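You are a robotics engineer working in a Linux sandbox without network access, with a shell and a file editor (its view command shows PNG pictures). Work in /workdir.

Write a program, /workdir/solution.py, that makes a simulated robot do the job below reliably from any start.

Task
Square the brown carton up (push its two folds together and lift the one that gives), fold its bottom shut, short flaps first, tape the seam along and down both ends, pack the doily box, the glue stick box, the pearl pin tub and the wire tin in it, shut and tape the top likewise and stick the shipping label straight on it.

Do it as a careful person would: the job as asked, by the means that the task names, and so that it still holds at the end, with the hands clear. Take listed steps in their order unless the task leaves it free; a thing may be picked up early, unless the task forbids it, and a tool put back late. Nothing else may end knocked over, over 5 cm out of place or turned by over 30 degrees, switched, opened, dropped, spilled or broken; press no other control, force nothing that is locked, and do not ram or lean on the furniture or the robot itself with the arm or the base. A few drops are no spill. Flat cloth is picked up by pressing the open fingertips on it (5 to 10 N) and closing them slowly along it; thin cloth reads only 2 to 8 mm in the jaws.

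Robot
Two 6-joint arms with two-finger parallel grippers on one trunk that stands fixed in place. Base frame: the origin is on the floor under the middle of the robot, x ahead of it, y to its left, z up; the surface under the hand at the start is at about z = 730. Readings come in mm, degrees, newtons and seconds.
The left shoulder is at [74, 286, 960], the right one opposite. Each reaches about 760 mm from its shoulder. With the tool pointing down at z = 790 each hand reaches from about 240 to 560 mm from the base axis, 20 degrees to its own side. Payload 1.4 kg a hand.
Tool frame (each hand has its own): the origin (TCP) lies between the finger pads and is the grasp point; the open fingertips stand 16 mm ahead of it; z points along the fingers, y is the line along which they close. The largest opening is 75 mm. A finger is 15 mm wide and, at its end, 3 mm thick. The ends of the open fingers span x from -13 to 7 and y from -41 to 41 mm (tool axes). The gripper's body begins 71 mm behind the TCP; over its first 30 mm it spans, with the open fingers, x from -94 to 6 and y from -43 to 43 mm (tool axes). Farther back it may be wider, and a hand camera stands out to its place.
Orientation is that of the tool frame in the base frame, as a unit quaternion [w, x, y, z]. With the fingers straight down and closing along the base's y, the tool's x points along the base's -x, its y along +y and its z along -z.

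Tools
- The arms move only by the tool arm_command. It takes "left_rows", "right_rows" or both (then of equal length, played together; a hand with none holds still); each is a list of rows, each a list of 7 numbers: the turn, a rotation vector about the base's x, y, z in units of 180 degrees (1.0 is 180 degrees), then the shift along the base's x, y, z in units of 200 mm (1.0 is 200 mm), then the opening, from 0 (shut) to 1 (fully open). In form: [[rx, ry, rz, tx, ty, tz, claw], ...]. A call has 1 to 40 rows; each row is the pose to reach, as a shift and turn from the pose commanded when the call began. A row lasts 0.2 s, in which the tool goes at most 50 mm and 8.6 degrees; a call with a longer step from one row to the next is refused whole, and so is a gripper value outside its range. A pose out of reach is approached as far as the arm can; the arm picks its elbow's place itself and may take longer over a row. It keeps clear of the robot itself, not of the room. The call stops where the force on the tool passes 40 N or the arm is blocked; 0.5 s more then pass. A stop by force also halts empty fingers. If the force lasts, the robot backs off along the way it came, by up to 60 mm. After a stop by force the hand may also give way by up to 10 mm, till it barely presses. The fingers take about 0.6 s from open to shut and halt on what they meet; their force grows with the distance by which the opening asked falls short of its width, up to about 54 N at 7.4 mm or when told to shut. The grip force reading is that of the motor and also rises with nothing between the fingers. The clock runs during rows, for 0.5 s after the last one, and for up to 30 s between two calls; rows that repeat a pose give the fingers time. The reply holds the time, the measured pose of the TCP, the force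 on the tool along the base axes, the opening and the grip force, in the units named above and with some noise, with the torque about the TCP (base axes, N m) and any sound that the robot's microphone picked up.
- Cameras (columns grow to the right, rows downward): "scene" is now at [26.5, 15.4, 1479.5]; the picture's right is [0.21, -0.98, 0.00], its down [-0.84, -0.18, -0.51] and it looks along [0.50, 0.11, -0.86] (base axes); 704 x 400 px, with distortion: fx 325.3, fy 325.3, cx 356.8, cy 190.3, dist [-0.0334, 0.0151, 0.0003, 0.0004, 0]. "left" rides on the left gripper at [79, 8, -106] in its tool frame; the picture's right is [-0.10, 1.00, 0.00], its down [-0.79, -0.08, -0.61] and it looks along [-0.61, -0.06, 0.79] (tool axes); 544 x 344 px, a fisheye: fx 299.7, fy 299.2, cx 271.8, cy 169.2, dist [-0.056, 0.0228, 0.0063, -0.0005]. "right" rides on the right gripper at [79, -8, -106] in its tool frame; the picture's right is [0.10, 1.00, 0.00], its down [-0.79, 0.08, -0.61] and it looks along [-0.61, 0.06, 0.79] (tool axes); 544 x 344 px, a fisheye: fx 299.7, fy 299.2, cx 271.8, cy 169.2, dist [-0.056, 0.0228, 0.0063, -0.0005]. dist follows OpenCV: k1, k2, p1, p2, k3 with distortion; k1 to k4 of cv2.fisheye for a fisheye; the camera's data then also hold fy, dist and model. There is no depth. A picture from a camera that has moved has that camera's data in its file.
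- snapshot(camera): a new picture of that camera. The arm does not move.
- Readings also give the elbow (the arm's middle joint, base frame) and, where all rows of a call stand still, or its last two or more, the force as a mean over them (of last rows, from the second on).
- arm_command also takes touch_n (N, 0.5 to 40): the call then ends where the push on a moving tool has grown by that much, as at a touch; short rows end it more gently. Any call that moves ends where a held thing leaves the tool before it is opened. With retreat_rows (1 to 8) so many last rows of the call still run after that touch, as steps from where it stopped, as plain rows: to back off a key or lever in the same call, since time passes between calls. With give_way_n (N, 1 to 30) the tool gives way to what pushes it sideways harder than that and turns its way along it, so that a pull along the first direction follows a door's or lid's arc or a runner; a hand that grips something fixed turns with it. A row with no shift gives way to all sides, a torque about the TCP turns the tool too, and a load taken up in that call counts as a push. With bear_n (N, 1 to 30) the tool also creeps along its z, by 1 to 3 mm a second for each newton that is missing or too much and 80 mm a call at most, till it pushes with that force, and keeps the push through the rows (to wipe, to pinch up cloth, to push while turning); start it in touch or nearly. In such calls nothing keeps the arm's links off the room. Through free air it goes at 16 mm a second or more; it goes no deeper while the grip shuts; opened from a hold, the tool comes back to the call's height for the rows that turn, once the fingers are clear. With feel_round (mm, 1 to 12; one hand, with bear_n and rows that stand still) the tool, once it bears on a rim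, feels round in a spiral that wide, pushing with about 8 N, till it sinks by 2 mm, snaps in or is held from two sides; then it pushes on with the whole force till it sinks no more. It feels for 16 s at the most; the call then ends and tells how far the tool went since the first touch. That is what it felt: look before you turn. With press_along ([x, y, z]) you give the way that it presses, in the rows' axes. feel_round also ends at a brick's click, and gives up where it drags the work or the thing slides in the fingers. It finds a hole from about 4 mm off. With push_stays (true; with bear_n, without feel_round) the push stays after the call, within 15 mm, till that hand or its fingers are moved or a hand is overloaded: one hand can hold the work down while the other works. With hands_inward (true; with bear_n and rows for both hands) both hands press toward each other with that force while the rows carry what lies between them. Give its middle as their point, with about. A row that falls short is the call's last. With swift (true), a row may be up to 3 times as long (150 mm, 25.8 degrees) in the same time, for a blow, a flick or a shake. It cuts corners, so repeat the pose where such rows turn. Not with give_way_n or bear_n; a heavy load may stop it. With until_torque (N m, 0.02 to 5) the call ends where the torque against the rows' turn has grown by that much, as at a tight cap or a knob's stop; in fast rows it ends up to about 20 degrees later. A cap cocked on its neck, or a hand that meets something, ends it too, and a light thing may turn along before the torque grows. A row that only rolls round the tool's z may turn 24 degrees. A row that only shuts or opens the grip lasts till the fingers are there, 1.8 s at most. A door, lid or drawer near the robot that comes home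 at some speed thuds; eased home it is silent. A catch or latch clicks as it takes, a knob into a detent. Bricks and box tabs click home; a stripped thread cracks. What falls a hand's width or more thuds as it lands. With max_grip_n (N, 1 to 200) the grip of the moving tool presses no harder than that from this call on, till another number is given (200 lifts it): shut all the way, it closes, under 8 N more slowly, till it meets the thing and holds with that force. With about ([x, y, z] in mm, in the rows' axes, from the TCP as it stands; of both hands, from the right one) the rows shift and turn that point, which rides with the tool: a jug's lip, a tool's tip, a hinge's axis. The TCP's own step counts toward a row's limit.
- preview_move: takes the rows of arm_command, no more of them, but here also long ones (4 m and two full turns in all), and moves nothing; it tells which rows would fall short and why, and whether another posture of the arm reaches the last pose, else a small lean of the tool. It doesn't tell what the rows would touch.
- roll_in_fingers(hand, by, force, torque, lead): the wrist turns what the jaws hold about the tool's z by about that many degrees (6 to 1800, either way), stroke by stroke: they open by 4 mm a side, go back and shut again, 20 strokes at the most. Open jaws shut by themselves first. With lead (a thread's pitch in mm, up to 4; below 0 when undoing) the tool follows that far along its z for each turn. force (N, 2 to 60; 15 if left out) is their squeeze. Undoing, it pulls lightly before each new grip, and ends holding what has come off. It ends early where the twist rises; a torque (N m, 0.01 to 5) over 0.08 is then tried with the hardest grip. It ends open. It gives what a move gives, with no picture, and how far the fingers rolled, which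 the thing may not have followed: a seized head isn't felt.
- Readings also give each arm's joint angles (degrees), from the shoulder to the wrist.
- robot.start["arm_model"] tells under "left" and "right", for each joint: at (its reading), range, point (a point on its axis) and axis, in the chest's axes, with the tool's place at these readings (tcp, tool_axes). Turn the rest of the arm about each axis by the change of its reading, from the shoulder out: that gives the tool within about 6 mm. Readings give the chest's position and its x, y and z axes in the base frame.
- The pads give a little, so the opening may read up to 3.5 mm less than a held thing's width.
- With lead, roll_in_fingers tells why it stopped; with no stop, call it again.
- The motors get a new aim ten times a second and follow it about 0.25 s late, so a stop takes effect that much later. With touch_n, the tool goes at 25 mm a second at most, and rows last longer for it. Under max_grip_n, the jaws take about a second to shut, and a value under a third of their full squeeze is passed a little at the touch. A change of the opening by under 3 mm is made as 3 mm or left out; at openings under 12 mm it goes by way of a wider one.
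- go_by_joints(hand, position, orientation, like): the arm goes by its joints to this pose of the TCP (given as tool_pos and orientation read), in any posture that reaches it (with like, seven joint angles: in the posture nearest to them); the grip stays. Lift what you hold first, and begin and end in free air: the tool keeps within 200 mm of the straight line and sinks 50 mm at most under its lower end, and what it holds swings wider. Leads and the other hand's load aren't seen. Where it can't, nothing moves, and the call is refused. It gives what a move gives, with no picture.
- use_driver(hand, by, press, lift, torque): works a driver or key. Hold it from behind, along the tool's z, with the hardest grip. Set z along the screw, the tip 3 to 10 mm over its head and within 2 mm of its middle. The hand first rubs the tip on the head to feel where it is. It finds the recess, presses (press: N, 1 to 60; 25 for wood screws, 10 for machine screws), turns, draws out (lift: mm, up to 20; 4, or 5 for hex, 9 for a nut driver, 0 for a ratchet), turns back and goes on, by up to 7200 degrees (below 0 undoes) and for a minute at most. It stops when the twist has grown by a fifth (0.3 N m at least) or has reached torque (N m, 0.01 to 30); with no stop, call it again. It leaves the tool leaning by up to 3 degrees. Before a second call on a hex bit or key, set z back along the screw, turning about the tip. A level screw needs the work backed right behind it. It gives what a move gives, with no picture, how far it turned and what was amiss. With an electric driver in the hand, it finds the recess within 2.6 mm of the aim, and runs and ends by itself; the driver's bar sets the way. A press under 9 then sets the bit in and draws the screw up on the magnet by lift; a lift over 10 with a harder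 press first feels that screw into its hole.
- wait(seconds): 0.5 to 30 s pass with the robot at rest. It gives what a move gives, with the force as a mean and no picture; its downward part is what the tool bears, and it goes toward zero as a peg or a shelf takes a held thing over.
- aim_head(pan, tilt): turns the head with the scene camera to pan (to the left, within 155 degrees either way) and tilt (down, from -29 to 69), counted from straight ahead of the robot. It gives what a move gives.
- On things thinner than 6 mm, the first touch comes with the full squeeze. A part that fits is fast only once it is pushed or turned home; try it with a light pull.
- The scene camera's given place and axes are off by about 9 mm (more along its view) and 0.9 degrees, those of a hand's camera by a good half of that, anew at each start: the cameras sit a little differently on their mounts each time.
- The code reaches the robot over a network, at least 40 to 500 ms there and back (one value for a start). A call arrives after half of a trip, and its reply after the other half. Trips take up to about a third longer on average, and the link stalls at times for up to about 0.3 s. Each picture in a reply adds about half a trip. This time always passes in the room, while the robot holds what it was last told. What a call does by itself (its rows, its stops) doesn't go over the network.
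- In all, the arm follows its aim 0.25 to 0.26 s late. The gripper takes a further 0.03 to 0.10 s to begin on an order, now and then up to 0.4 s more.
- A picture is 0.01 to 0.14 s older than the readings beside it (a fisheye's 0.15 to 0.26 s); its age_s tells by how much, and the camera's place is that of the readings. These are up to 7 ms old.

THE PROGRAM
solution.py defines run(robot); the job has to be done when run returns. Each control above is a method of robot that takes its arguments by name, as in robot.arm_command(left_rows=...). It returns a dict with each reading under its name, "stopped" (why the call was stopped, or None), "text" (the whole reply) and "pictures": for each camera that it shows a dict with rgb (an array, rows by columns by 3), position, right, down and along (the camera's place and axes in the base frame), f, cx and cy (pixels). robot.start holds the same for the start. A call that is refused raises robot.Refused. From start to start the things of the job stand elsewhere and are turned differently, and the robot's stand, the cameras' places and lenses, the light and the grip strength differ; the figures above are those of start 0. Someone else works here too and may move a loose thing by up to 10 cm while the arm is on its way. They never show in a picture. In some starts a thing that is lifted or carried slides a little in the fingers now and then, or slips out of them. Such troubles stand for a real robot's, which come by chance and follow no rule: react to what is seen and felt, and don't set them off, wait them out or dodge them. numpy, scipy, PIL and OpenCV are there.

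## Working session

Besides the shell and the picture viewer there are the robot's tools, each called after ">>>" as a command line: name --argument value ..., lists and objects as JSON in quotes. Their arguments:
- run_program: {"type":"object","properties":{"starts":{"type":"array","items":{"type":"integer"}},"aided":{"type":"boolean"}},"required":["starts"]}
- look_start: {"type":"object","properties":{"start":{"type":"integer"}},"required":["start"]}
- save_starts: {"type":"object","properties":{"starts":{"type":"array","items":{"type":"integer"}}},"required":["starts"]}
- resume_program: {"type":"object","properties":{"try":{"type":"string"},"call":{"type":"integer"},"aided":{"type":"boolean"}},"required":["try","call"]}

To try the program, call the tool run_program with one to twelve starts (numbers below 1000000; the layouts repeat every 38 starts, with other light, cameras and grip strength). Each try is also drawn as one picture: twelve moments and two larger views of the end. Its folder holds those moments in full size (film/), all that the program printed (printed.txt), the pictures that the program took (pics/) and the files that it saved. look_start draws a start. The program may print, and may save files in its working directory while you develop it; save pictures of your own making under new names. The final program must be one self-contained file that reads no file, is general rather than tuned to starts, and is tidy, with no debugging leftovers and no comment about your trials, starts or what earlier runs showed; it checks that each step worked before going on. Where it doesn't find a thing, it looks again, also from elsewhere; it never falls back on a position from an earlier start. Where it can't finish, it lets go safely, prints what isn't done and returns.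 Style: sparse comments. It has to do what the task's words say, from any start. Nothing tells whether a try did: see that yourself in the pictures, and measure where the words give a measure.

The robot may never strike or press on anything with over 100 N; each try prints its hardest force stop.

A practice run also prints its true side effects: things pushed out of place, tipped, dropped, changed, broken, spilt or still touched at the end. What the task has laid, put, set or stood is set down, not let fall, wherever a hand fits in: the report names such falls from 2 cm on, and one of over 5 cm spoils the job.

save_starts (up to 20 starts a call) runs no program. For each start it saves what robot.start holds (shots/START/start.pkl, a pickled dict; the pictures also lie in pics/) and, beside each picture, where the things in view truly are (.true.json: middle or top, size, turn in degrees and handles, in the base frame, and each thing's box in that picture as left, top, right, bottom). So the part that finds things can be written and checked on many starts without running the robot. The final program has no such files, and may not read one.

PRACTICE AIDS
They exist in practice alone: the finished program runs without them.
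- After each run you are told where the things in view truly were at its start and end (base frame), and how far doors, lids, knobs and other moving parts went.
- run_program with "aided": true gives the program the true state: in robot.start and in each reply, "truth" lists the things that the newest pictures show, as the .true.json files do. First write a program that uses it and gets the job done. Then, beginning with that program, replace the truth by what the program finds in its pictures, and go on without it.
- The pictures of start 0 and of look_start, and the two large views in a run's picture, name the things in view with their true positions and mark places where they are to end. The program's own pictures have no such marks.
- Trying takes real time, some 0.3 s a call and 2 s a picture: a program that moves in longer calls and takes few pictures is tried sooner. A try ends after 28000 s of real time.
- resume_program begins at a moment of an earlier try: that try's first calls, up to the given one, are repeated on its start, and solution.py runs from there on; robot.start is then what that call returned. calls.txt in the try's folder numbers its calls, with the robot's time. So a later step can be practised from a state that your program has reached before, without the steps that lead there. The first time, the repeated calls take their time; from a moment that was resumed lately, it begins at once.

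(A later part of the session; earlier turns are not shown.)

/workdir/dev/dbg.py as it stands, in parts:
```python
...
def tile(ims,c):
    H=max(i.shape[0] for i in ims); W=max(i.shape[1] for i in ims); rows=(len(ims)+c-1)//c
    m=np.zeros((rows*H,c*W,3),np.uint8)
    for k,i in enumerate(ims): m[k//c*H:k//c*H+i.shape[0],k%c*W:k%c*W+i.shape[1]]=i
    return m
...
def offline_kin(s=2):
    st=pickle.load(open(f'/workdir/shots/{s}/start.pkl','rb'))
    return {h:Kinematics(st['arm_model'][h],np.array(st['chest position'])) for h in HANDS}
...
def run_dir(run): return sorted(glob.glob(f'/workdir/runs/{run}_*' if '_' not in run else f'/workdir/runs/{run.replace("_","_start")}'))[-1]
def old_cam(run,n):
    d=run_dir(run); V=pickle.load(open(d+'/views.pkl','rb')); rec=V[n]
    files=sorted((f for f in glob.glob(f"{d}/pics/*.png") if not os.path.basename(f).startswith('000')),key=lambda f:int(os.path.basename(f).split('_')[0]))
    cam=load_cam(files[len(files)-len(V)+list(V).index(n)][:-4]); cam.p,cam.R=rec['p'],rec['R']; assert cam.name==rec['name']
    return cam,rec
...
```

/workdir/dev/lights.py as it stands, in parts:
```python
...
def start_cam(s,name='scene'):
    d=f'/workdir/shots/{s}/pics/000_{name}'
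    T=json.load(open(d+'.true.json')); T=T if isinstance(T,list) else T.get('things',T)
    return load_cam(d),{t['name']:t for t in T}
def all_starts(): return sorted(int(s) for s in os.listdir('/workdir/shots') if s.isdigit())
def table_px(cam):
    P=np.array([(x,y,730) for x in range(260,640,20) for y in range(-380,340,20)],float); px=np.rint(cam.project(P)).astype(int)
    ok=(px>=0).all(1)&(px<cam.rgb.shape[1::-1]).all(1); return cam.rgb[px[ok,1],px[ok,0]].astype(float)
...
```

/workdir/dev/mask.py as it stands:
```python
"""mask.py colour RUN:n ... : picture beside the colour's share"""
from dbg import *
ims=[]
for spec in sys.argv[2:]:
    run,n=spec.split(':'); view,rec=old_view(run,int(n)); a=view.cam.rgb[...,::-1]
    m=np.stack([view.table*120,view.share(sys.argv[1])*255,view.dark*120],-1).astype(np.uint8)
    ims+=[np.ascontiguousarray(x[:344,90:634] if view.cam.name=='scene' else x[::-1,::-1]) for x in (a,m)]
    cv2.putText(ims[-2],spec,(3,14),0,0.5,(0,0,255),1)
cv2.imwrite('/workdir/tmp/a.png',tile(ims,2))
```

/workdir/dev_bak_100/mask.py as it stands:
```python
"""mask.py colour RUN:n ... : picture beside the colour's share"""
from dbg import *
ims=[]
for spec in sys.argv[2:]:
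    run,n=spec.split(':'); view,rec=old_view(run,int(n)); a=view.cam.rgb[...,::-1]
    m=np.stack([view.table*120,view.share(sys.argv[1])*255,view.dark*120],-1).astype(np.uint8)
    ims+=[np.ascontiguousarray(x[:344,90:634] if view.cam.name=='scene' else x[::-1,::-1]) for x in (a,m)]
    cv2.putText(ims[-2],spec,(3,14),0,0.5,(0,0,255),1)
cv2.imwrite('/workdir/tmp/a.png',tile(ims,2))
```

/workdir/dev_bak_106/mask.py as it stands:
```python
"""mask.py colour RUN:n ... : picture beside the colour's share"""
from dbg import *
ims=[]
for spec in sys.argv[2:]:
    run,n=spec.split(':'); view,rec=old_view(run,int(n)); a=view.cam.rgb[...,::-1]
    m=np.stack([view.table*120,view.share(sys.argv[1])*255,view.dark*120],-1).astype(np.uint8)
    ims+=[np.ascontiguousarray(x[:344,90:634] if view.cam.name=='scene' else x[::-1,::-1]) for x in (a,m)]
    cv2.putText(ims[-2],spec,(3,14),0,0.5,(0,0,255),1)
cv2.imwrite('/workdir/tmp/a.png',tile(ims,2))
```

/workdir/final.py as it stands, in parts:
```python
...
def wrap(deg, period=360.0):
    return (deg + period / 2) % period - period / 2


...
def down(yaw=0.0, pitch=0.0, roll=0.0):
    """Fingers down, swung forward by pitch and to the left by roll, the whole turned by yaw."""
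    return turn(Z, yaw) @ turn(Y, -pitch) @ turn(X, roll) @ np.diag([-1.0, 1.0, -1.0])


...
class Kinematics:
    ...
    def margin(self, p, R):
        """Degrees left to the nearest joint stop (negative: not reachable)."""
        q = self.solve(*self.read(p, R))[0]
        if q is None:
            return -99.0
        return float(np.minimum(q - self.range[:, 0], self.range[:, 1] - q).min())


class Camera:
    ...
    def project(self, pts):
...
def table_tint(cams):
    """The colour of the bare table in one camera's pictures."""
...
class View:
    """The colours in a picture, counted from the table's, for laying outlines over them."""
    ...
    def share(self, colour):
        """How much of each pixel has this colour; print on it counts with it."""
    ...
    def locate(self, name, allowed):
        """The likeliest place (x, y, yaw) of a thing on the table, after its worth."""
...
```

View /workdir/tmp/a.png

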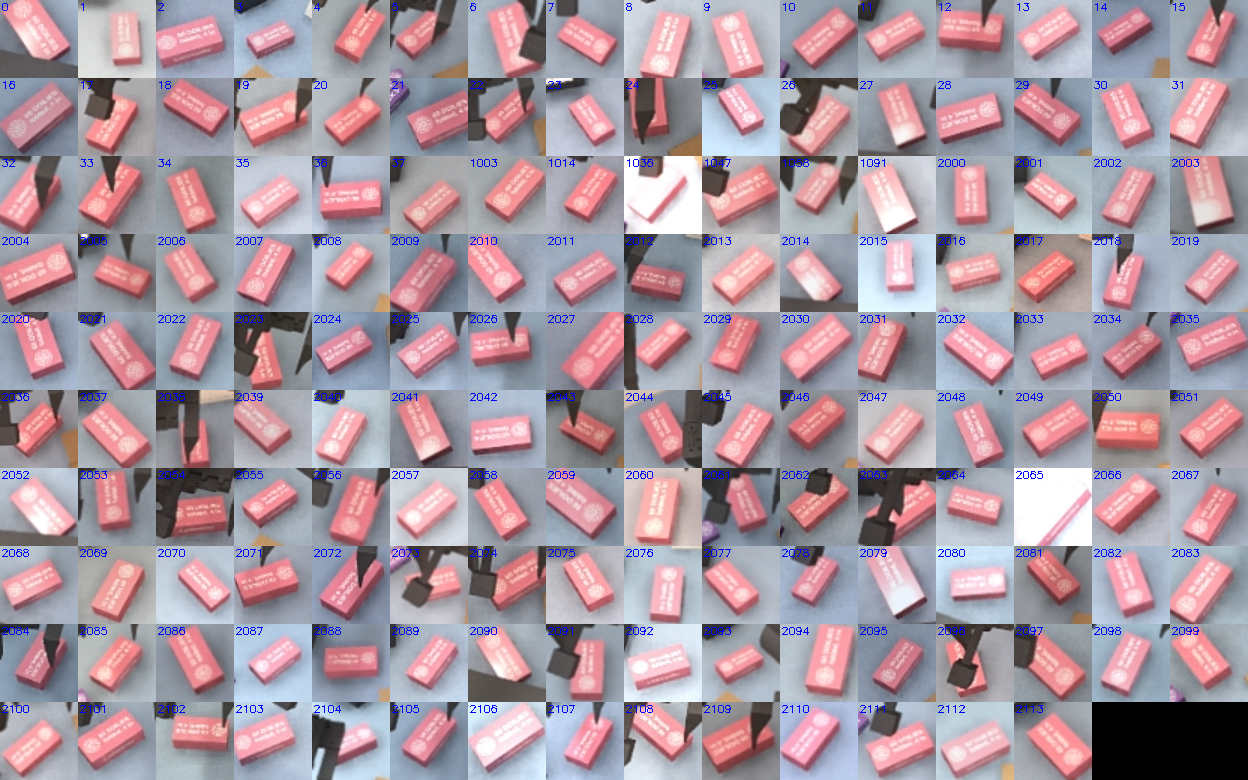

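```bash
cd /workdir/dev; python3 - <<'E'
from lights import *
rows=[]
for s in all_starts():
    r=[s]
    for n in ('scene','left','right'):
        cam,T=start_cam(s,n); a=cam.rgb.astype(float)
        r+=[np.median(a.mean(2)),(a.max(2)>=253).mean(),a.mean()]
    rows.append(r)
R=np.array(rows)
for k,n in enumerate(('scene','left','right')):
    print(n,'median',np.percentile(R[:,1+3*k],[0,2,10,50,90,98,100]),'mean',np.percentile(R[:,3+3*k],[0,2,10,50,90,98,100]))
    o=np.argsort(-R[:,2+3*k])[:8]; print('  sat',[(int(R[i,0]),round(R[i,2+3*k],2)) for i in o])
    o=np.argsort(R[:,3+3*k])[:5]; print('  dark',[(int(R[i,0]),round(R[i,3+3*k])) for i in o])
ims=[]
for s in (1036,2065):
    for n in ('scene','left','right'):
        im=start_cam(s,n)[0].rgb[...,::-1]; ims.append(cv2.resize(np.ascontiguousarray(im),(440,270)))
cv2.imwrite('/workdir/tmp/a.png',tile(ims,3))
E
```

```text
scene median [107.  117.3 128.5 148.5 168.7 184.3 236. ] mean [112.3 119.7 131.4 143.6 161.6 171.7 211.3]
  sat [(2065, np.float64(0.58)), (1036, np.float64(0.47)), (2060, np.float64(0.17)), (2092, np.float64(0.15)), (36, np.float64(0.15)), (2050, np.float64(0.13)), (2108, np.float64(0.13)), (2008, np.float64(0.13))]
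  dark [(2003, 112), (16, 119), (2109, 119), (18, 119), (2059, 122)]
left median [ 99.3 114.6 132.7 152.  172.7 179.  185.3] mean [100.1 115.4 124.1 142.7 159.6 166.3 175.3]
  sat [(2104, np.float64(0.23)), (2075, np.float64(0.19)), (2092, np.float64(0.18)), (2015, np.float64(0.11)), (2109, np.float64(0.1)), (10, np.float64(0.1)), (18, np.float64(0.1)), (2098, np.float64(0.1))]
  dark [(2017, 100), (14, 111), (25, 112), (2081, 115), (2099, 117)]
right median [106.3 116.7 127.4 154.2 182.4 199.1 210.3] mean [108.6 114.7 126.4 144.5 165.7 177.9 183.5]
  sat [(15, np.float64(0.42)), (2078, np.float64(0.38)), (2072, np.float64(0.34)), (2083, np.float64(0.33)), (36, np.float64(0.32)), (2087, np.float64(0.32)), (2088, np.float64(0.31)), (2025, np.float64(0.3))]
  dark [(2099, 109), (14, 110), (25, 114), (2041, 114), (2037, 116)]
```

View /workdir/tmp/a.png

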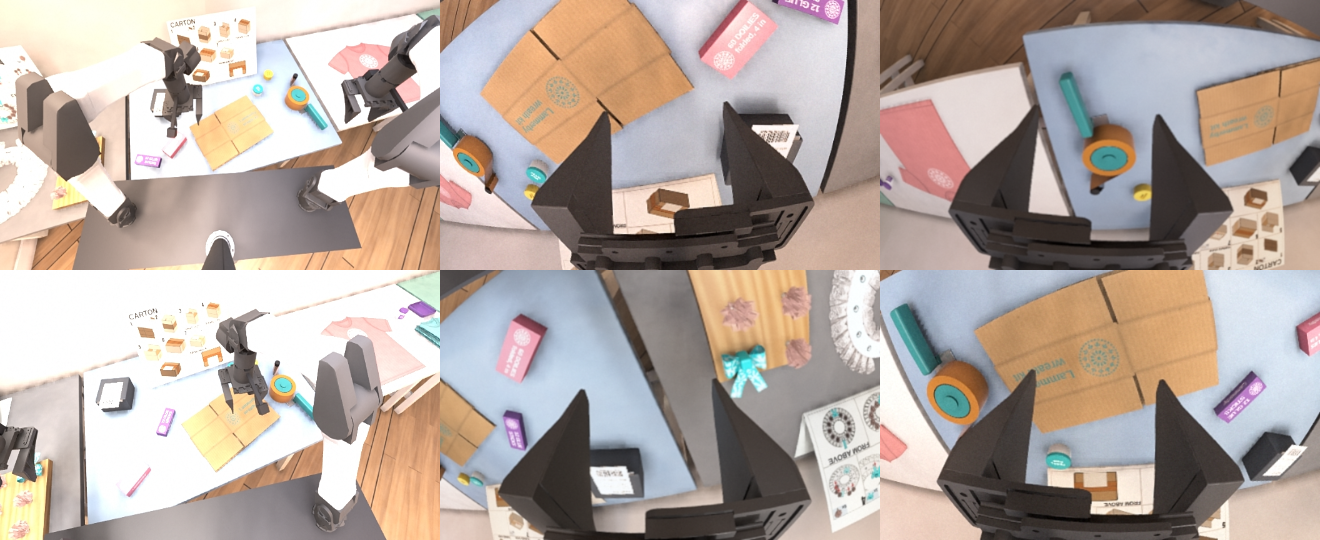

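```bash
cd /workdir/dev; cat > crops.py <<'E'
from lights import *
ims=[]
for name in sys.argv[1:]:
  for s in all_starts():
    cam,T=start_cam(s); t=T.get(name)
    if not t: continue
    x,y=np.rint(cam.project(vec(*t['centre']))).astype(int); r=26 if 'box' in name else 14
    im=np.pad(cam.rgb,((r,r),(r,r),(0,0)))[y:y+2*r,x:x+2*r,::-1]
    if im.shape[:2]!=(2*r,2*r): continue
    im=cv2.resize(np.ascontiguousarray(im),(52,52)); cv2.putText(im,str(s),(1,9),0,0.3,(255,0,0),1); ims.append(im)
cv2.imwrite('/workdir/tmp/a.png',tile(ims,26))
E
python3 crops.py 'glue stick box' 'pearl pin tub' 'wire tin'
```

```text
(no output)
```

View /workdir/tmp/a.png

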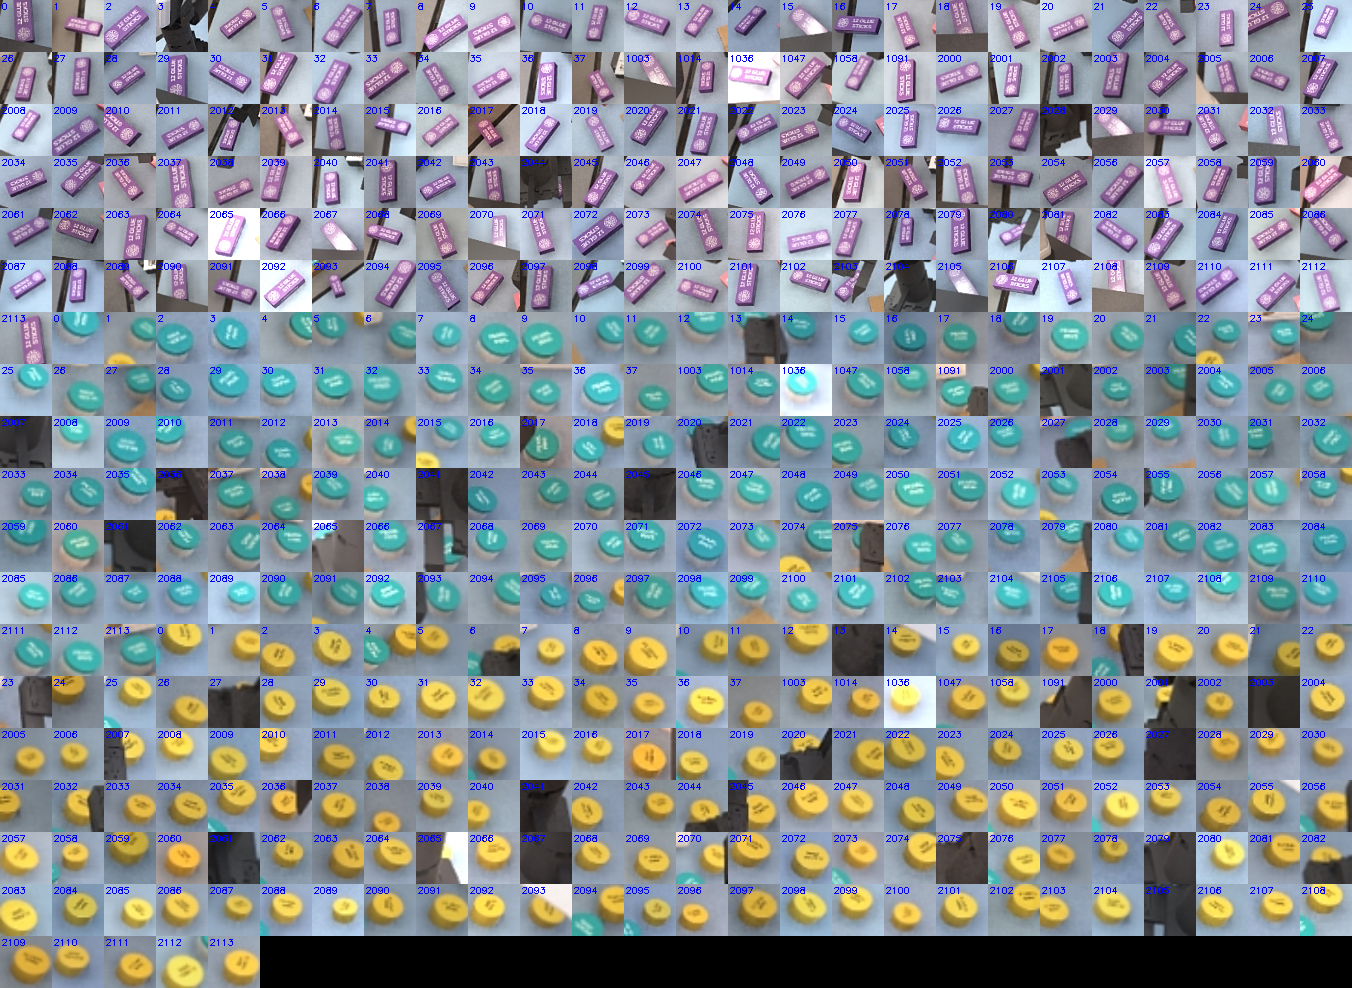

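```bash
cd /workdir/dev; python3 mask.py pink 118_1091:74 118_1091:77 118_1091:80; grep -E "#7[0-9] |#8[0-9] " ../runs/118_start1091/log.txt | cut -c1-160
```

```text
  #72 find:110<survey:101  L [ 423.8  275.  1033.7] F[-0.1  0.4 -0.4] o75.0   
  #73 view:36<find:111 {'seconds': 0.5} L [ 423.5  275.2 1033.2] F[ 1.5 -0.2  0.7] o75.0 R [ 270.7 -440.8 1001.6] F[-0.6  0.2 -0.5] o75.0   
  #75 find:110<survey:101  L [ 472.1  126.9 1033.5] F[-2.8  1.2 -2. ] o75.0   
  #76 view:36<find:111 {'seconds': 0.5} L [ 472.1  126.9 1033.6] F[-0.5  0.1  0.7] o75.0 R [ 270.7 -440.8 1001.6] F[-1.4 -0.3  0.4] o75.0   
  #78 find:110<survey:101  L [ 336.   296.4 1033.4] F[ 1.9 -0.3 -0.8] o75.0   
  #79 view:36<find:111 {'seconds': 0.5} L [ 336.   296.4 1033.3] F[1.5 0.6 0.2] o75.0 R [ 270.6 -441.  1001.7] F[ 0.1  0.2 -0.4] o75.0   
  #81 find:113<survey:101  L [ 287.5  406.8 1005.7] F[ 0.7  0.5 -0.2] o75.0   
  #83 find:110<survey:101  R [ 419.4 -284.2 1029.1] F[-3.  -0.7 -2.1] o75.0   
  #84 view:36<find:111 {'seconds': 0.5} L [ 287.7  406.6 1005.6] F[-1.  -0.3 -0.8] o75.0 R [ 420.2 -284.3 1029.4] F[-1.9 -0.5 -1.4] o75.0   
  #86 find:110<survey:101  R [ 472.1 -134.6 1031. ] F[-1.4 -1.  -1.1] o75.0   
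  #87 view:36<find:111 {'seconds': 0.5} L [ 287.7  406.6 1005.7] F[-0.9  0.2 -0.8] o75.0 R [ 472.  -133.9 1030.7] F[0.5 0.5 1.6] o75.0   
  #89 find:110<survey:101  R [ 329.3 -304.6 1028.4] F[-0.2  1.3  0.5] o75.0   
```

View /workdir/tmp/a.png

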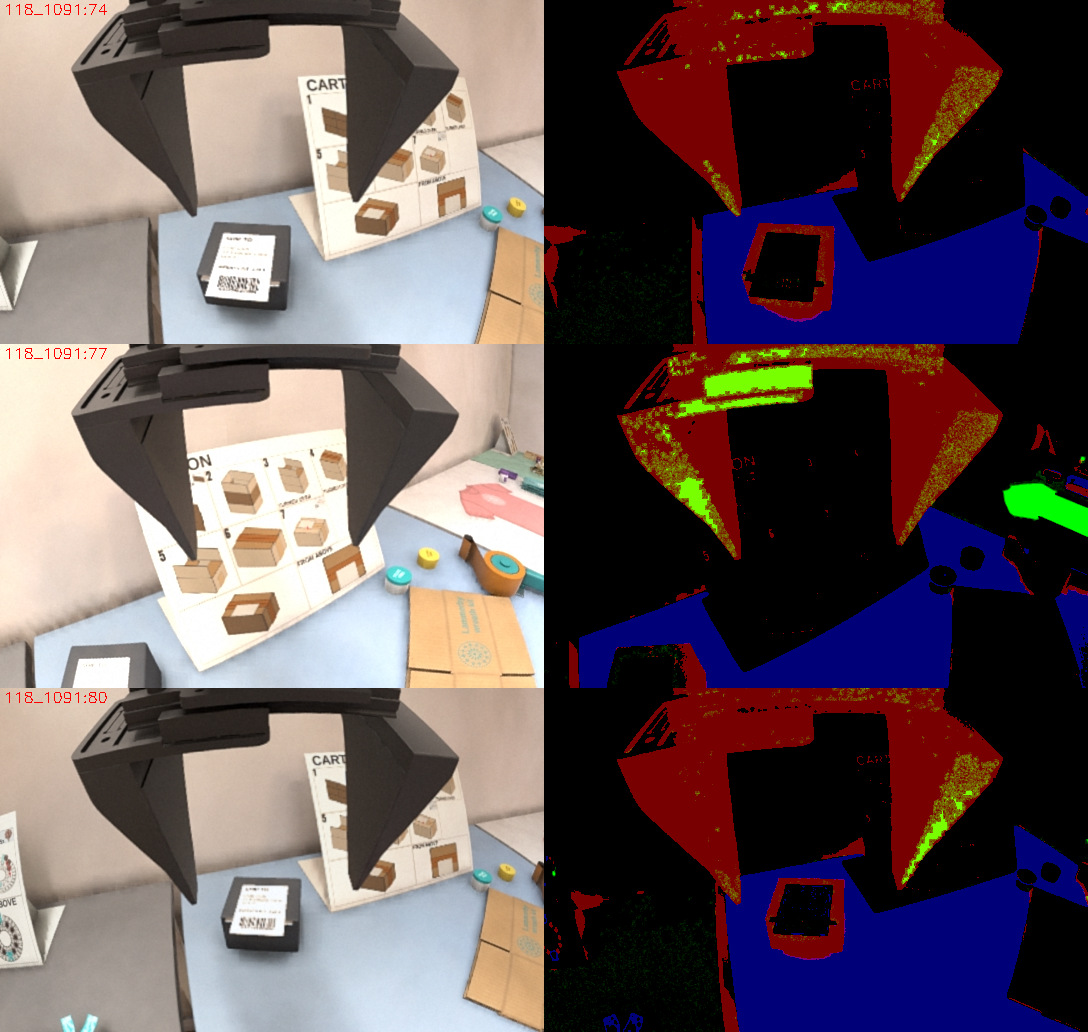

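```bash
cd /workdir/dev; python3 - <<'E'
from lights import *
for run in ('118_1036','118_1091','118_1080','118_1058'):
    V=pickle.load(open(run_dir(run)+'/views.pkl','rb'))
    for name in ('scene','left','right'):
        o=[]
        for n,r in V.items():
            if r['name']==name:
                cam,_=old_cam(run,n); a=table_px(cam); o.append(f"{cam.rgb.mean():.0f}/{np.median(a.mean(1)) if len(a) else 0:.0f}")
        print(run,name,' '.join(o[:60]))
K=offline_kin(2)
for p in ((240,300,990,0,0),(240,300,990,0,-10),(260,100,990,-20,0),(250,200,960,0,-10),(230,330,960,0,-15),(260,60,960,-10,-10),(400,280,1030,0,5),(260,420,960,0,-10)):
    print(p,round(K['left'].margin(vec(*p[:3]),down(*p[3:]))))
E
```

```text
118_1036 scene 197/254 199/254 219/254 207/254 199/254 219/254 207/254 207/254 202/254 199/254 199/254 219/254 207/254 199/254 199/254 219/254 207/254 199/254 218/254 207/254
118_1036 left 171/186 156/175 153/183 140/178 135/191 124/163 155/151 161/188 169/208 173/208 163/197
118_1036 right 147/167 135/168 151/172 135/153 165/206 142/163 138/163 131/160 142/155 128/133 122/134 152/173 143/172 134/148 148/168 137/170 146/166 138/156 146/183 149/168 134/152 146/183 151/170
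118_1091 scene 156/201 158/204 166/204 161/204 158/204 158/204 158/205 158/205 170/205 165/203
118_1091 left 177/187 152/169 140/156 133/156 143/176 136/164 170/159 143/157 159/189 183/206 151/183
118_1091 right 169/194 146/174 167/177 166/195 143/159 144/150 148/153 148/154 164/203 156/200 155/189
118_1080 scene 141/174 143/178 152/177 143/178 143/177 143/178 143/178 143/177 143/177 148/158 145/180 145/179 148/160 144/174 144/175 151/171 141/178 141/178 124/137 143/181 143/181 143/181 143/181 142/180 142/178 142/177 142/176 142/176 142/177 129/148 143/177 143/177 143/176 146/130 144/178 150/164 142/177 142/178 142/177 142/178 142/177 144/166 142/177 142/178 144/169 142/180 142/180 142/170 142/180 142/180 142/169 142/182 146/163 144/182 137/158 144/186 144/186 144/186 144/186 139/170
118_1080 left 166/177 148/168 149/173 126/153 131/174 141/180 163/163 154/167 133/83 144/151 110/247 129/255 123/86 152/113 121/83 128/142 149/116
118_1080 right 161/200 133/164 157/165 159/175 141/146 170/185 158/192 165/182 140/178 144/0 149/107 159/225 132/137 144/184 122/78 128/81 119/75 153/216 144/167 155/114
118_1058 scene 141/169 141/169 149/171 143/171 141/170 141/169 141/168 141/170 141/169 141/169 141/171 146/151 142/166 142/166 148/156 142/163 142/163 139/150 140/168 140/168 136/144 141/172 141/172 141/172 141/172 156/174 149/171 141/172 141/172 141/172 141/172 141/173 138/158 142/173 142/172 141/172 141/172 141/172 141/172 156/174 149/173 142/172 142/173 138/158 142/174 142/175 141/174 140/152 142/172 138/113 142/172 144/150 141/169 141/170 141/169 142/157 141/170 141/169 142/158 141/171
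118_1058 left 152/166 146/156 136/154 148/180 138/168 124/155 153/139 157/165 154/178 141/149 133/141 128/158 115/79 141/186 122/81 138/145 154/70
118_1058 right 167/208 158/193 176/204 160/173 158/176 172/191 166/194 163/159 176/225 153/149 151/168 150/101 180/235 153/168 163/165 171/223 169/223 144/142 136/93 128/103 138/102 142/108 169/226 162/192 157/174 185/249 143/165 148/101
(240, 300, 990, 0, 0) 9
(240, 300, 990, 0, -10) 3
(260, 100, 990, -20, 0) 9
(250, 200, 960, 0, -10) 10
(230, 330, 960, 0, -15) 7
(260, 60, 960, -10, -10) 6
(400, 280, 1030, 0, 5) 1
(260, 420, 960, 0, -10) 10
```

```bash
cd /workdir/dev; cat > glare.py <<'E'
from lights import *
ims=[]
for s,name in [(27,DOILIES),(1091,DOILIES),(2003,DOILIES),(2079,DOILIES),(0,DOILIES),(2052,DOILIES),(2106,DOILIES),(2092,DOILIES),(15,GLUE),(2029,GLUE),(2067,GLUE),(2105,GLUE),(1003,GLUE),(2092,GLUE),(2017,GLUE),(2060,GLUE)]:
    cam,T=start_cam(s); v=View(cam,table_tint([cam])); x,y=np.rint(cam.project(vec(*T[name]['centre']))).astype(int); r=32
    red,blue=v.tint[...,0],v.tint[...,1]; mag=0.8*red+0.6*blue
    layers=[cam.rgb[...,::-1],np.stack([v.table*120,v.share(PARTS[name][0][0])*255,v.dark*120],-1),np.stack([np.clip(mag/0.2,0,1)*255]*3,-1),np.stack([np.clip(v.light/v.level-0.5,0,1)*255]*3,-1)]
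    for a in layers:
        im=cv2.resize(np.ascontiguousarray(a[y-r:y+r,x-r:x+r]).astype(np.uint8),None,fx=1.7,fy=1.7,interpolation=cv2.INTER_NEAREST); ims.append(im)
    w,p=v.locate(name,lambda at:np.linalg.norm(at[:2]-T[name]['centre'][:2])<80)
    cv2.putText(ims[-4],f'{s} {w:.2f}',(1,10),0,0.4,(255,0,0),1)
    print(s,name,f'{w:.2f}',p[:2]-T[name]['centre'][:2],round(wrap(p[2]-T[name]['yaw'],180)))
cv2.imwrite('/workdir/tmp/a.png',tile(ims,12))
E
python3 glare.py
```

```text
27 doily box 0.86 [ 6.5 -8.5] 0
1091 doily box 0.47 [ 8.4 17.4] 2
2003 doily box 0.86 [7.4 3. ] 1
2079 doily box 0.64 [11.5  0.8] 2
0 doily box 0.96 [13.2  9.6] 2
2052 doily box 0.77 [-5.3 -7.1] 2
2106 doily box 0.96 [9.6 3.2] -1
2092 doily box 0.97 [-7.   5.7] 3
15 glue stick box 0.48 [-0.5 -3.6] -7
2029 glue stick box 0.67 [14.3 12.2] 1
2067 glue stick box 0.55 [-12.7  -2.9] -1
2105 glue stick box 0.58 [9.6 2.5] 1
1003 glue stick box 0.70 [15.1 -9.2] 0
2092 glue stick box 0.90 [-7.8  2.8] 1
2017 glue stick box 0.95 [-0.5 18.4] 0
2060 glue stick box 0.93 [-5.5  7.6] -2
```

View /workdir/tmp/a.png

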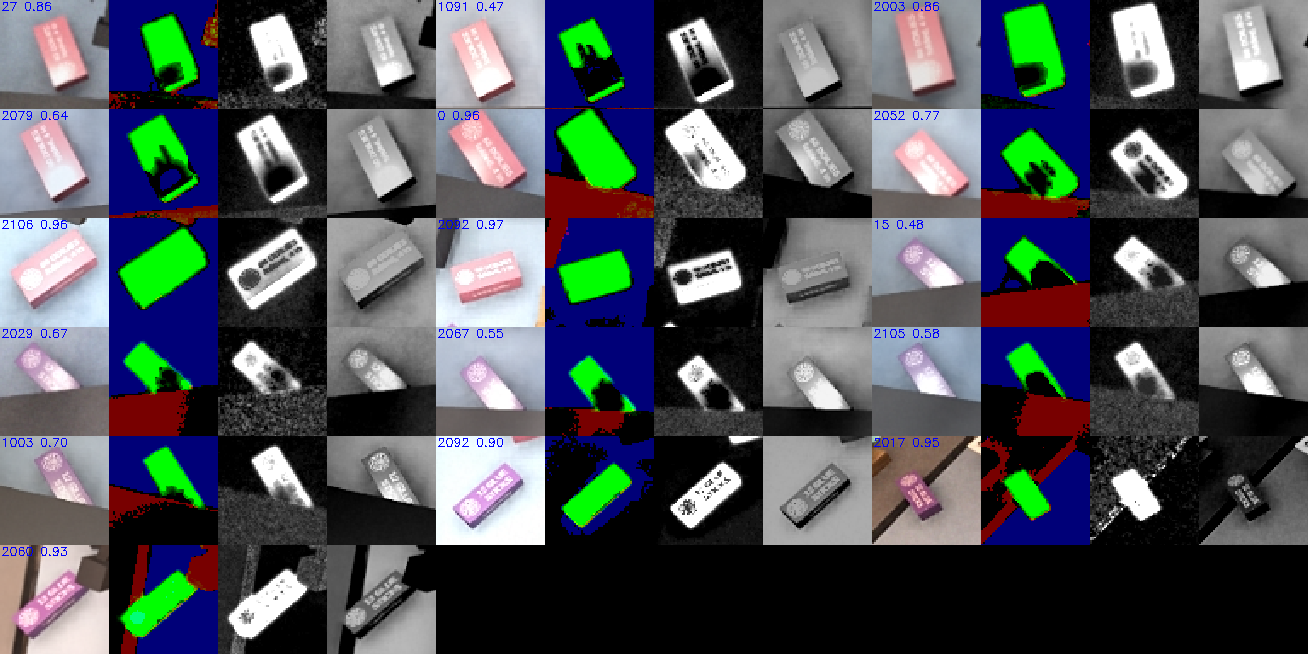

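```bash
cd /workdir/dev; cat worth.sh; ./worth.sh 111 112 113 114 115 116 117 118
```

```text
#!/bin/bash
# least worth of true sightings, and greatest of false ones, over runs
cd /workdir/runs; cat $(for r in "$@"; do ls ${r}_start*/log.txt; done) | grep " locate " | python3 -c "
import sys,re,collections
T=collections.defaultdict(list);F=collections.defaultdict(list)
for l in sys.stdin:
    m=re.match(r'@\d+ locate (.*) worth ([\d.]+) .* err \[ *(\S+) +(\S+) *\]',l)
    if m and '(old)' not in l: (T if abs(float(m[3]))+abs(float(m[4]))<25 else F)[m[1]].append(float(m[2]))
for k in T: print(k,len(T[k]),sorted(T[k])[:6],'| false',sorted(F[k])[-4:])"
flat carton 99 [0.92, 0.92, 0.93, 0.93, 0.93, 0.93] | false [0.99, 0.99, 0.99, 0.99]
tape gun 255 [0.4, 0.42, 0.65, 0.65, 0.7, 0.72] | false [0.34, 0.38, 0.38, 0.85]
shipping label 66 [0.93, 0.93, 0.94, 0.94, 0.95, 0.95] | false [0.99]
doily box 235 [0.48, 0.49, 0.65, 0.65, 0.71, 0.72] | false [0.76, 0.77, 0.77, 0.77]
glue stick box 203 [0.69, 0.69, 0.69, 0.69, 0.69, 0.77] | false []
pearl pin tub 229 [0.26, 0.56, 0.57, 0.58, 0.58, 0.58] | false [0.59, 0.62, 0.62, 0.67]
wire tin 220 [0.7, 0.7, 0.76, 0.76, 0.8, 0.81] | false [0.0, 0.0, 0.0, 0.53]
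upturned tape gun 4 [0.59, 0.61, 0.76, 0.8] | false [0.35, 0.39, 0.55, 0.7]
```

```bash
cd /workdir/dev; cat pack.py
```

```text
from tape import *

HAND_FOR = {DOILIES: 'left', GLUE: 'left', TUB: 'right', TIN: 'right'}
# In the carton: the middle along and across, the height of the bed, and the hand's pitch and roll.
BED = {GLUE: (-22, 37, FLOOR, -3, 18), DOILIES: (-30, -20, FLOOR, -3, -8),
       TIN: (-62, -16, FLOOR + 32, -4, -3), TUB: (-4, -16, FLOOR + 32, -2, -3)}
OFF_CENTRE = {GLUE: (17, 6, -5), DOILIES: (25,), TUB: (0,), TIN: (0,)}
GRIP_HEIGHT = {GLUE: 23, DOILIES: 30, TUB: 29, TIN: 24}
UPRIGHT, ANY_PITCH = (-3, 2, 7), (-25, -15, -3, *range(5, 51, 5), 53, 56, 58)


def wide(name):
    return min(75, SIZE[name][1] + 22)


def paper_on(view, c, yaw):
    """The largest pale patch on the shut carton's top: its turn against the carton, and its size in labels."""
    top = np.stack(np.meshgrid(np.arange(-96, 97), np.arange(-68, 69), [LOW + 2]), -1)[:, :, 0]
    px = view.cam.project(c + top @ turn(Z, yaw).T).astype(np.float32)
    pale = cv2.remap(view.cam.warmth, px[..., 0], px[..., 1], cv2.INTER_LINEAR) < 0.6
    rims = cv2.findContours(cv2.morphologyEx(pale.astype(np.uint8), cv2.MORPH_OPEN, np.ones((5, 5))), cv2.RETR_EXTERNAL, cv2.CHAIN_APPROX_NONE)[0]
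    if not rims:
        return 0.0, 0.0
    rim = max(rims, key=cv2.contourArea)
    return wrap(cv2.minAreaRect(rim)[2], 90), cv2.contourArea(rim) / (114 * 76)


class Packer(Dragger):
    held = None  # the item in a hand: its name, and its middle and axes in the tool's frame

    def grasps(self, name, c, yaw, pitches, blocks):
        """The hand's poses for taking an item at this place among these prisms, the best first."""
        kin = self.rig.kin[HAND_FOR[name]]
        ahead = bearing(c - kin.base)
        found = []
        for way, pitch in product(ahead + np.arange(-90, 91, 15) if name in ROUND else (yaw, yaw + 180), pitches):
            R = down(way, pitch)
            offsets = (-2, -7, -12, -16) if pitch > 15 else OFF_CENTRE[name]
            for off in offsets:
                p = c + heading(way) * off + Z * max(GRIP_HEIGHT[name], pitch - 31)
                margin = kin.margin(p, R)
                if margin > 5 and kin.margin(p + Z * 45, R) > 2:
                    room = min(clearance(p + Z * up, R, wide(name), blocks) for up in (0, 45))
                    if room > 3:
                        found.append((min(margin, 18) + 2 * min(room, 14) - abs(pitch + 3) / 2 - abs(wrap(way - ahead)) / 30
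                                      - (2.5 if pitch > 15 else 1) * (offsets[0] - off), p, R))
                        break
        return [g[1:] for g in sorted(found, key=lambda g: -g[0])]

    def take(self, name, p, R):
        rig, h = self.rig, HAND_FOR[name]
        c, yaw = self.eyes.places[name]
        high = Z * max(170, self.eyes.blocks(POSTER)[:, 6].max() + 20)
        rig.follow({h: [(*rig.eased(h, p + high, R), 75), rig.eased(h, p + Z * 90, R, 6), (p + Z * 45, R)]}, step=40, spin=8)
        seen, turned = self.eyes.confirm(h, name, np.interp(-R[2, 2], (0.6, 0.9), (0.3, 0.75)))
        T = turn(Z, 0 if name in ROUND else turned - yaw)
        p, R = seen + T @ (p - c), T @ R
        aim = p + rig.lag(h) * [1, 1, 0]
        if not rig.feel(h, [(aim + Z * 35, R, wide(name)), (aim, R, wide(name))], 12, 7):
            rig.settle(h, p, step=4, touch_n=12)
        if rig.pose(h)[0][2] > p[2] + 7:
            raise Upset(f'the hand met something over the {name}')
        rig.grip(h, 0, 7)
        rig.grip(h, 0, 18)
        if not -8 < rig.opening(h) - SIZE[name][1] < 4:
            raise Upset(f"the {name} isn't in the fingers")
        p, R = rig.pose(h)
        self.eyes.places[name] = seen, bearing(R[:, 1]) - 90
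        self.held = name, R.T @ (seen + Z * SIZE[name][2] / 2 - p) * [1, 0, 1], R.T @ turn(Z, self.eyes.places[name][1])
        rig.move(h, p + Z * 25, R, step=12, carrying=True)

    def holding(self, c, yaw):
        """The hand's pose with the held item standing at this place."""
        name, middle, frame_in_hand = self.held
        R = turn(Z, yaw) @ frame_in_hand.T
        return c + Z * SIZE[name][2] / 2 - R @ middle, R

    def headroom(self, goal):
        """The least height at which the held item gets to a pose of the hand, or None."""
        name, middle, frame_in_hand = self.held
        h = HAND_FOR[name]
        blocks = self.eyes.blocks(name)
        base = block(0, 0, *SIZE[name][:2], *[-SIZE[name][2] / 2] * 2) @ frame_in_hand.T + middle
        start = self.rig.aim[h][0] - Z * 25, self.rig.aim[h][1]
        for up in (25, 50, 75, 95):
            way = [(p + Z * up, R) for p, R in (blend(start, goal, t) for t in np.linspace(0, 1, 9))]
            if all(self.rig.kin[h].margin(p, R) > 1 and clearance(p, R, SIZE[name][1], blocks) > 3
                   and gaps(p + base @ R.T, blocks).min() > 6 for p, R in way[1:]):
                return up
        return None

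    def spot(self, room, later):
        """A place (c, yaw, height on the way) for the held item, where it can best be taken from among the later prisms."""
        name = self.held[0]
        kin, blocks = self.rig.kin[HAND_FOR[name]], self.eyes.blocks(name)
        here, spots = self.eyes.places[name][0], []
        for c in GRID[::4, ::4][room[::4, ::4] > SIZE[name][1] / 2 + 10]:
            reach = np.linalg.norm((c - kin.base)[:2])
            for aside in (0, -30, 30, -60, 60) if 230 < reach < 660 else ():
                yaw = bearing(c - kin.base) + aside
                free = room[cells(footprint(prisms(name, c, yaw), 30))].min()
                if free > 8:
                    spots.append((np.linalg.norm(c - here) / 5 + 2 * max(0, reach - 500) + 2 * max(0, 290 - c[0])
                                  + 2 * max(0, 32 - free) + abs(aside) / 4, c, yaw))
        usable = []
        for _, c, yaw in sorted(spots, key=lambda s: s[0])[:800]:
            p, R = self.holding(c, yaw)
            if kin.margin(p, R) > 6 and clearance(p, R, wide(name), blocks) > 5 and (up := self.headroom((p, R))):
                usable.append((c, yaw, up))
                if self.grasps(name, c, yaw, UPRIGHT, later):
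                    return usable[-1]
                if len(usable) > 40:
                    break
        return usable[0] if usable else None

    def set_down(self, c, yaw, up):
        rig, name = self.rig, self.held[0]
        h = HAND_FOR[name]
        p, R = self.holding(c, yaw)
        rig.follow({h: [(rig.aim[h][0] + Z * (up - 25), rig.aim[h][1]), (p + Z * up, R), (p + Z * 15, R)]}, step=25, carrying=True)
        rig.feel(h, [(p - Z * 3, R)], 6, 9, 4)
        rig.grip(h, wide(name))
        self.held = None
        self.eyes.places[name] = c, yaw
        rig.rise(h, 120)

    def relocate(self, name, avoid, later):
        """Moves an item to bare table outside the prisms to avoid; returns whether it could."""
        eyes = self.eyes
        eyes.survey([name])
        c, yaw = eyes.places[name]
        own = gaps(GRID, prisms(name, c, yaw)) < 32
        room = room_in((eyes.bare | own & eyes.extent) & (gaps(GRID, np.vstack([avoid, eyes.blocks(name)])) > 10))
        ways = self.grasps(name, c, yaw, ANY_PITCH, eyes.blocks(name))
        if not ways:
            return False
        self.take(name, *ways[0])
        spot = self.spot(room, later)
        self.set_down(*spot or (*eyes.places[name], 25))
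        self.home(HAND_FOR[name])
        return spot is not None

    def draw_out(self, name):
        """Draws an item that can't be picked up well to where it can; returns whether it could."""
        blocks = self.eyes.blocks(name)
        for pitches in (UPRIGHT, ANY_PITCH[::2]):
            if plan := self.drag_plan(name, self.eyes.places[name][0] + Z * SIZE[name][2],
                                      lambda *at: self.grasps(name, *at, pitches, blocks), blocks):
                self.drag(name, *plan)
                self.home()
                return True
        return False

    def stow(self, c, yaw, check):
        """Lowers the held item into the open carton."""
        rig = self.rig
        name, middle, frame_in_hand = self.held
        h = HAND_FOR[name]
        u, v = axes(yaw)
        along, across, bed, pitch, roll = BED[name]
        R = turn(u, roll) @ down(yaw, pitch)
        along += OFF_CENTRE[name][0] - np.clip(-np.dot(frame_in_hand[:, 0], middle), min(OFF_CENTRE[name]), OFF_CENTRE[name][0])
        low = np.abs((R @ frame_in_hand)[2]) @ vec(*SIZE[name]) / 2
        p = c + u * along + v * across + Z * (bed + low) - R @ middle

        def over(height):
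            aside = v * across * np.interp(height, (0, 20, 130), (0, -0.1, -0.9))
            lean = turn(u, roll * np.interp(height, (35, 130), (1, 0)))
            return rig.eased(h, p + Z * height + aside, lean @ down(yaw, pitch * np.interp(height, (45, 100), (1, 0))), 6)

        top = 190 - bed
        rig.follow({h: [rig.eased(h, rig.aim[h][0] * [1, 1, 0] + Z * (p[2] + top + 10), rig.aim[h][1]), over(top)]}, carrying=True)
        check()
        rig.follow({h: [over(height) for height in (150, 130, 100, 70, 45)]}, step=14, carrying=True)
        p = p + rig.lag(h) * [0.7, 0.7, 0]
        rig.feel(h, [over(height) for height in (25, 12, -4)], 8, 16)
        if rig.pose(h)[0][2] > p[2] + 14:
            rig.follow({h: [over(height) for height in (45, 70, 100, 130, top)]}, step=20, carrying=True)
            raise Upset(f'the {name} caught on something in the carton')
        rig.grip(h, SIZE[name][1] + 8)
        self.held = None
        rig.follow({h: [over(height) for height in (20, 45, 70, 100, 130, top)]}, step=20)

    def packed(self, name, c, yaw):
        """Whether the hand's camera shows the item in the carton; if so, it is struck off the things on the table."""
        rig, h = self.rig, HAND_FOR[name]
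        rig.move(h, *rig.eased(h, c + Z * 215 - heading(yaw) * 40, down(yaw), 6), 75, step=40)
        view = self.eyes.view(h)
        self.home(h)
        inside = c + block(0, 0, LENGTH, WIDTH, FLOOR, SHORT_HEIGHT) @ turn(Z, yaw).T
        colour, pts = PARTS[name][0]
        if view.inside(colour, inside)[0] > 0.15 * view.inside(colour, c + pts)[2]:
            del self.eyes.places[name]
        return name not in self.eyes.places


class Labeller(Hands):
    def pinch(self, centre, way, pitch):
        """The left hand's pose, jaws above each other, on the near end of a label that points this way."""
        u, v = axes(way)
        R = down(way + 40, pitch) @ turn(Z, 90)
        return centre - u * 44 - v * 15 - R[:, 2] * 13, R

    def take_label(self):
        """Returns the hand's pitch, and its pose in the label's frame."""
        rig, eyes = self.rig, self.eyes
        c, yaw = eyes.places[LABEL]
        pitch = max(range(64, 50, -3), key=lambda pitch: min(rig.kin['left'].margin(*self.pinch(c + Z * 75, yaw + 90, pitch)), 8))
        p, R = self.pinch(c + Z * 75, yaw + 90, pitch)
        ahead = heading(yaw + 130)
        rig.follow({'left': [(*rig.eased('left', p - ahead * 70 + Z * 90, R), 50), (p - ahead * 50 + Z * 20, R)]}, step=40, spin=8)
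        c, yaw = eyes.confirm('left', LABEL, 0.4)
        p, R = self.pinch(c + Z * 75, yaw + 90, pitch)
        rig.move('left', p - ahead * 25 + Z * 5, R, 26, step=8)
        rig.move('left', p + rig.lag('left'), step=5, touch_n=10)
        rig.grip('left', 0)
        u, T = heading(yaw + 90), turn(Z, yaw + 90)
        p, R = rig.pose('left')
        hold = T.T @ (p - c - Z * 75) * [1, 1, 0] + Z * 13 * math.cos(math.radians(pitch)), T.T @ R
        rig.follow({'left': [(p + Z * up - u * back, R) for up, back in ((8, 20), (28, 60), (110, 70))]}, step=8)
        return hold

    def lay_label(self, c, yaw, hold):
        """Lays the held label on the carton's top, far end first, and pins it with the right hand."""
        rig = self.rig
        u, v = axes(yaw)
        T = turn(Z, yaw)
        middle = c - v * 22 + Z * (LOW + BOARD / 2)
        p, R = middle + T @ hold[0] + Z * 7 - u * 10 - v * 4, T @ hold[1]
        upright_hand = down(yaw + 90, 12, 12)

        def finger(along, across, up, force=0):
            tip = middle + u * along + v * across + Z * up
            return *self.press('right', tip - upright_hand[:, 2] * 16, upright_hand, -Z * force, tip), 0

        rig.follow({'left': [rig.eased('left', p + Z * 125 + u * 20, R, 6), (p + Z * 80 + u * 20, R)]}, step=25)
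        rig.follow({'left': [(p + Z * up + u * ahead, R) for up, ahead in ((60, 14), (40, 8), (20, 2), (2, 0))]}, step=8)
        rig.follow({'right': [finger(60, -20, 110), finger(28, 0, 25)]}, step=40)
        rig.move('right', *finger(28, 0, 4, 5), step=6)
        self.bear('right', 8)
        back = -heading(yaw + 40)
        rig.follow({'left': [(p + Z * 5, R, 12)] * 2})
        rig.follow({'left': [(p + back * away + Z * up, R) for away, up in ((15, 6), (40, 8), (70, 50))]}, step=6)

        def holder(up, force=0):
            R, tip = down(yaw, 32, -40), middle - u * 80 + v * 75 + Z * up
            return *self.press('left', tip - R[:, 2] * 16, R, -Z * force, tip), 0

        rig.follow({'left': [(p + back * 60 + v * 90 + Z * 90, R), holder(70), holder(15)]})
        rig.move('left', *holder(6, 12), step=6)
        self.bear('left', 12)
        level = np.dot(rig.pose('right')[0] + upright_hand[:, 2] * 16 - middle, Z)
        path = []
        for across in (0, -15, 15, -30, 30):
            for along in (52, -52):
                path += [finger(0, across, level + 8), finger(0, across, level, 5), finger(along, across, level, 5),
                         finger(along, across, level + 8)]
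        rig.follow({'right': [finger(28, 0, level + 8), *path, finger(0, 0, 50)]}, step=14)
        rig.follow({'left': [holder(40)]})
```

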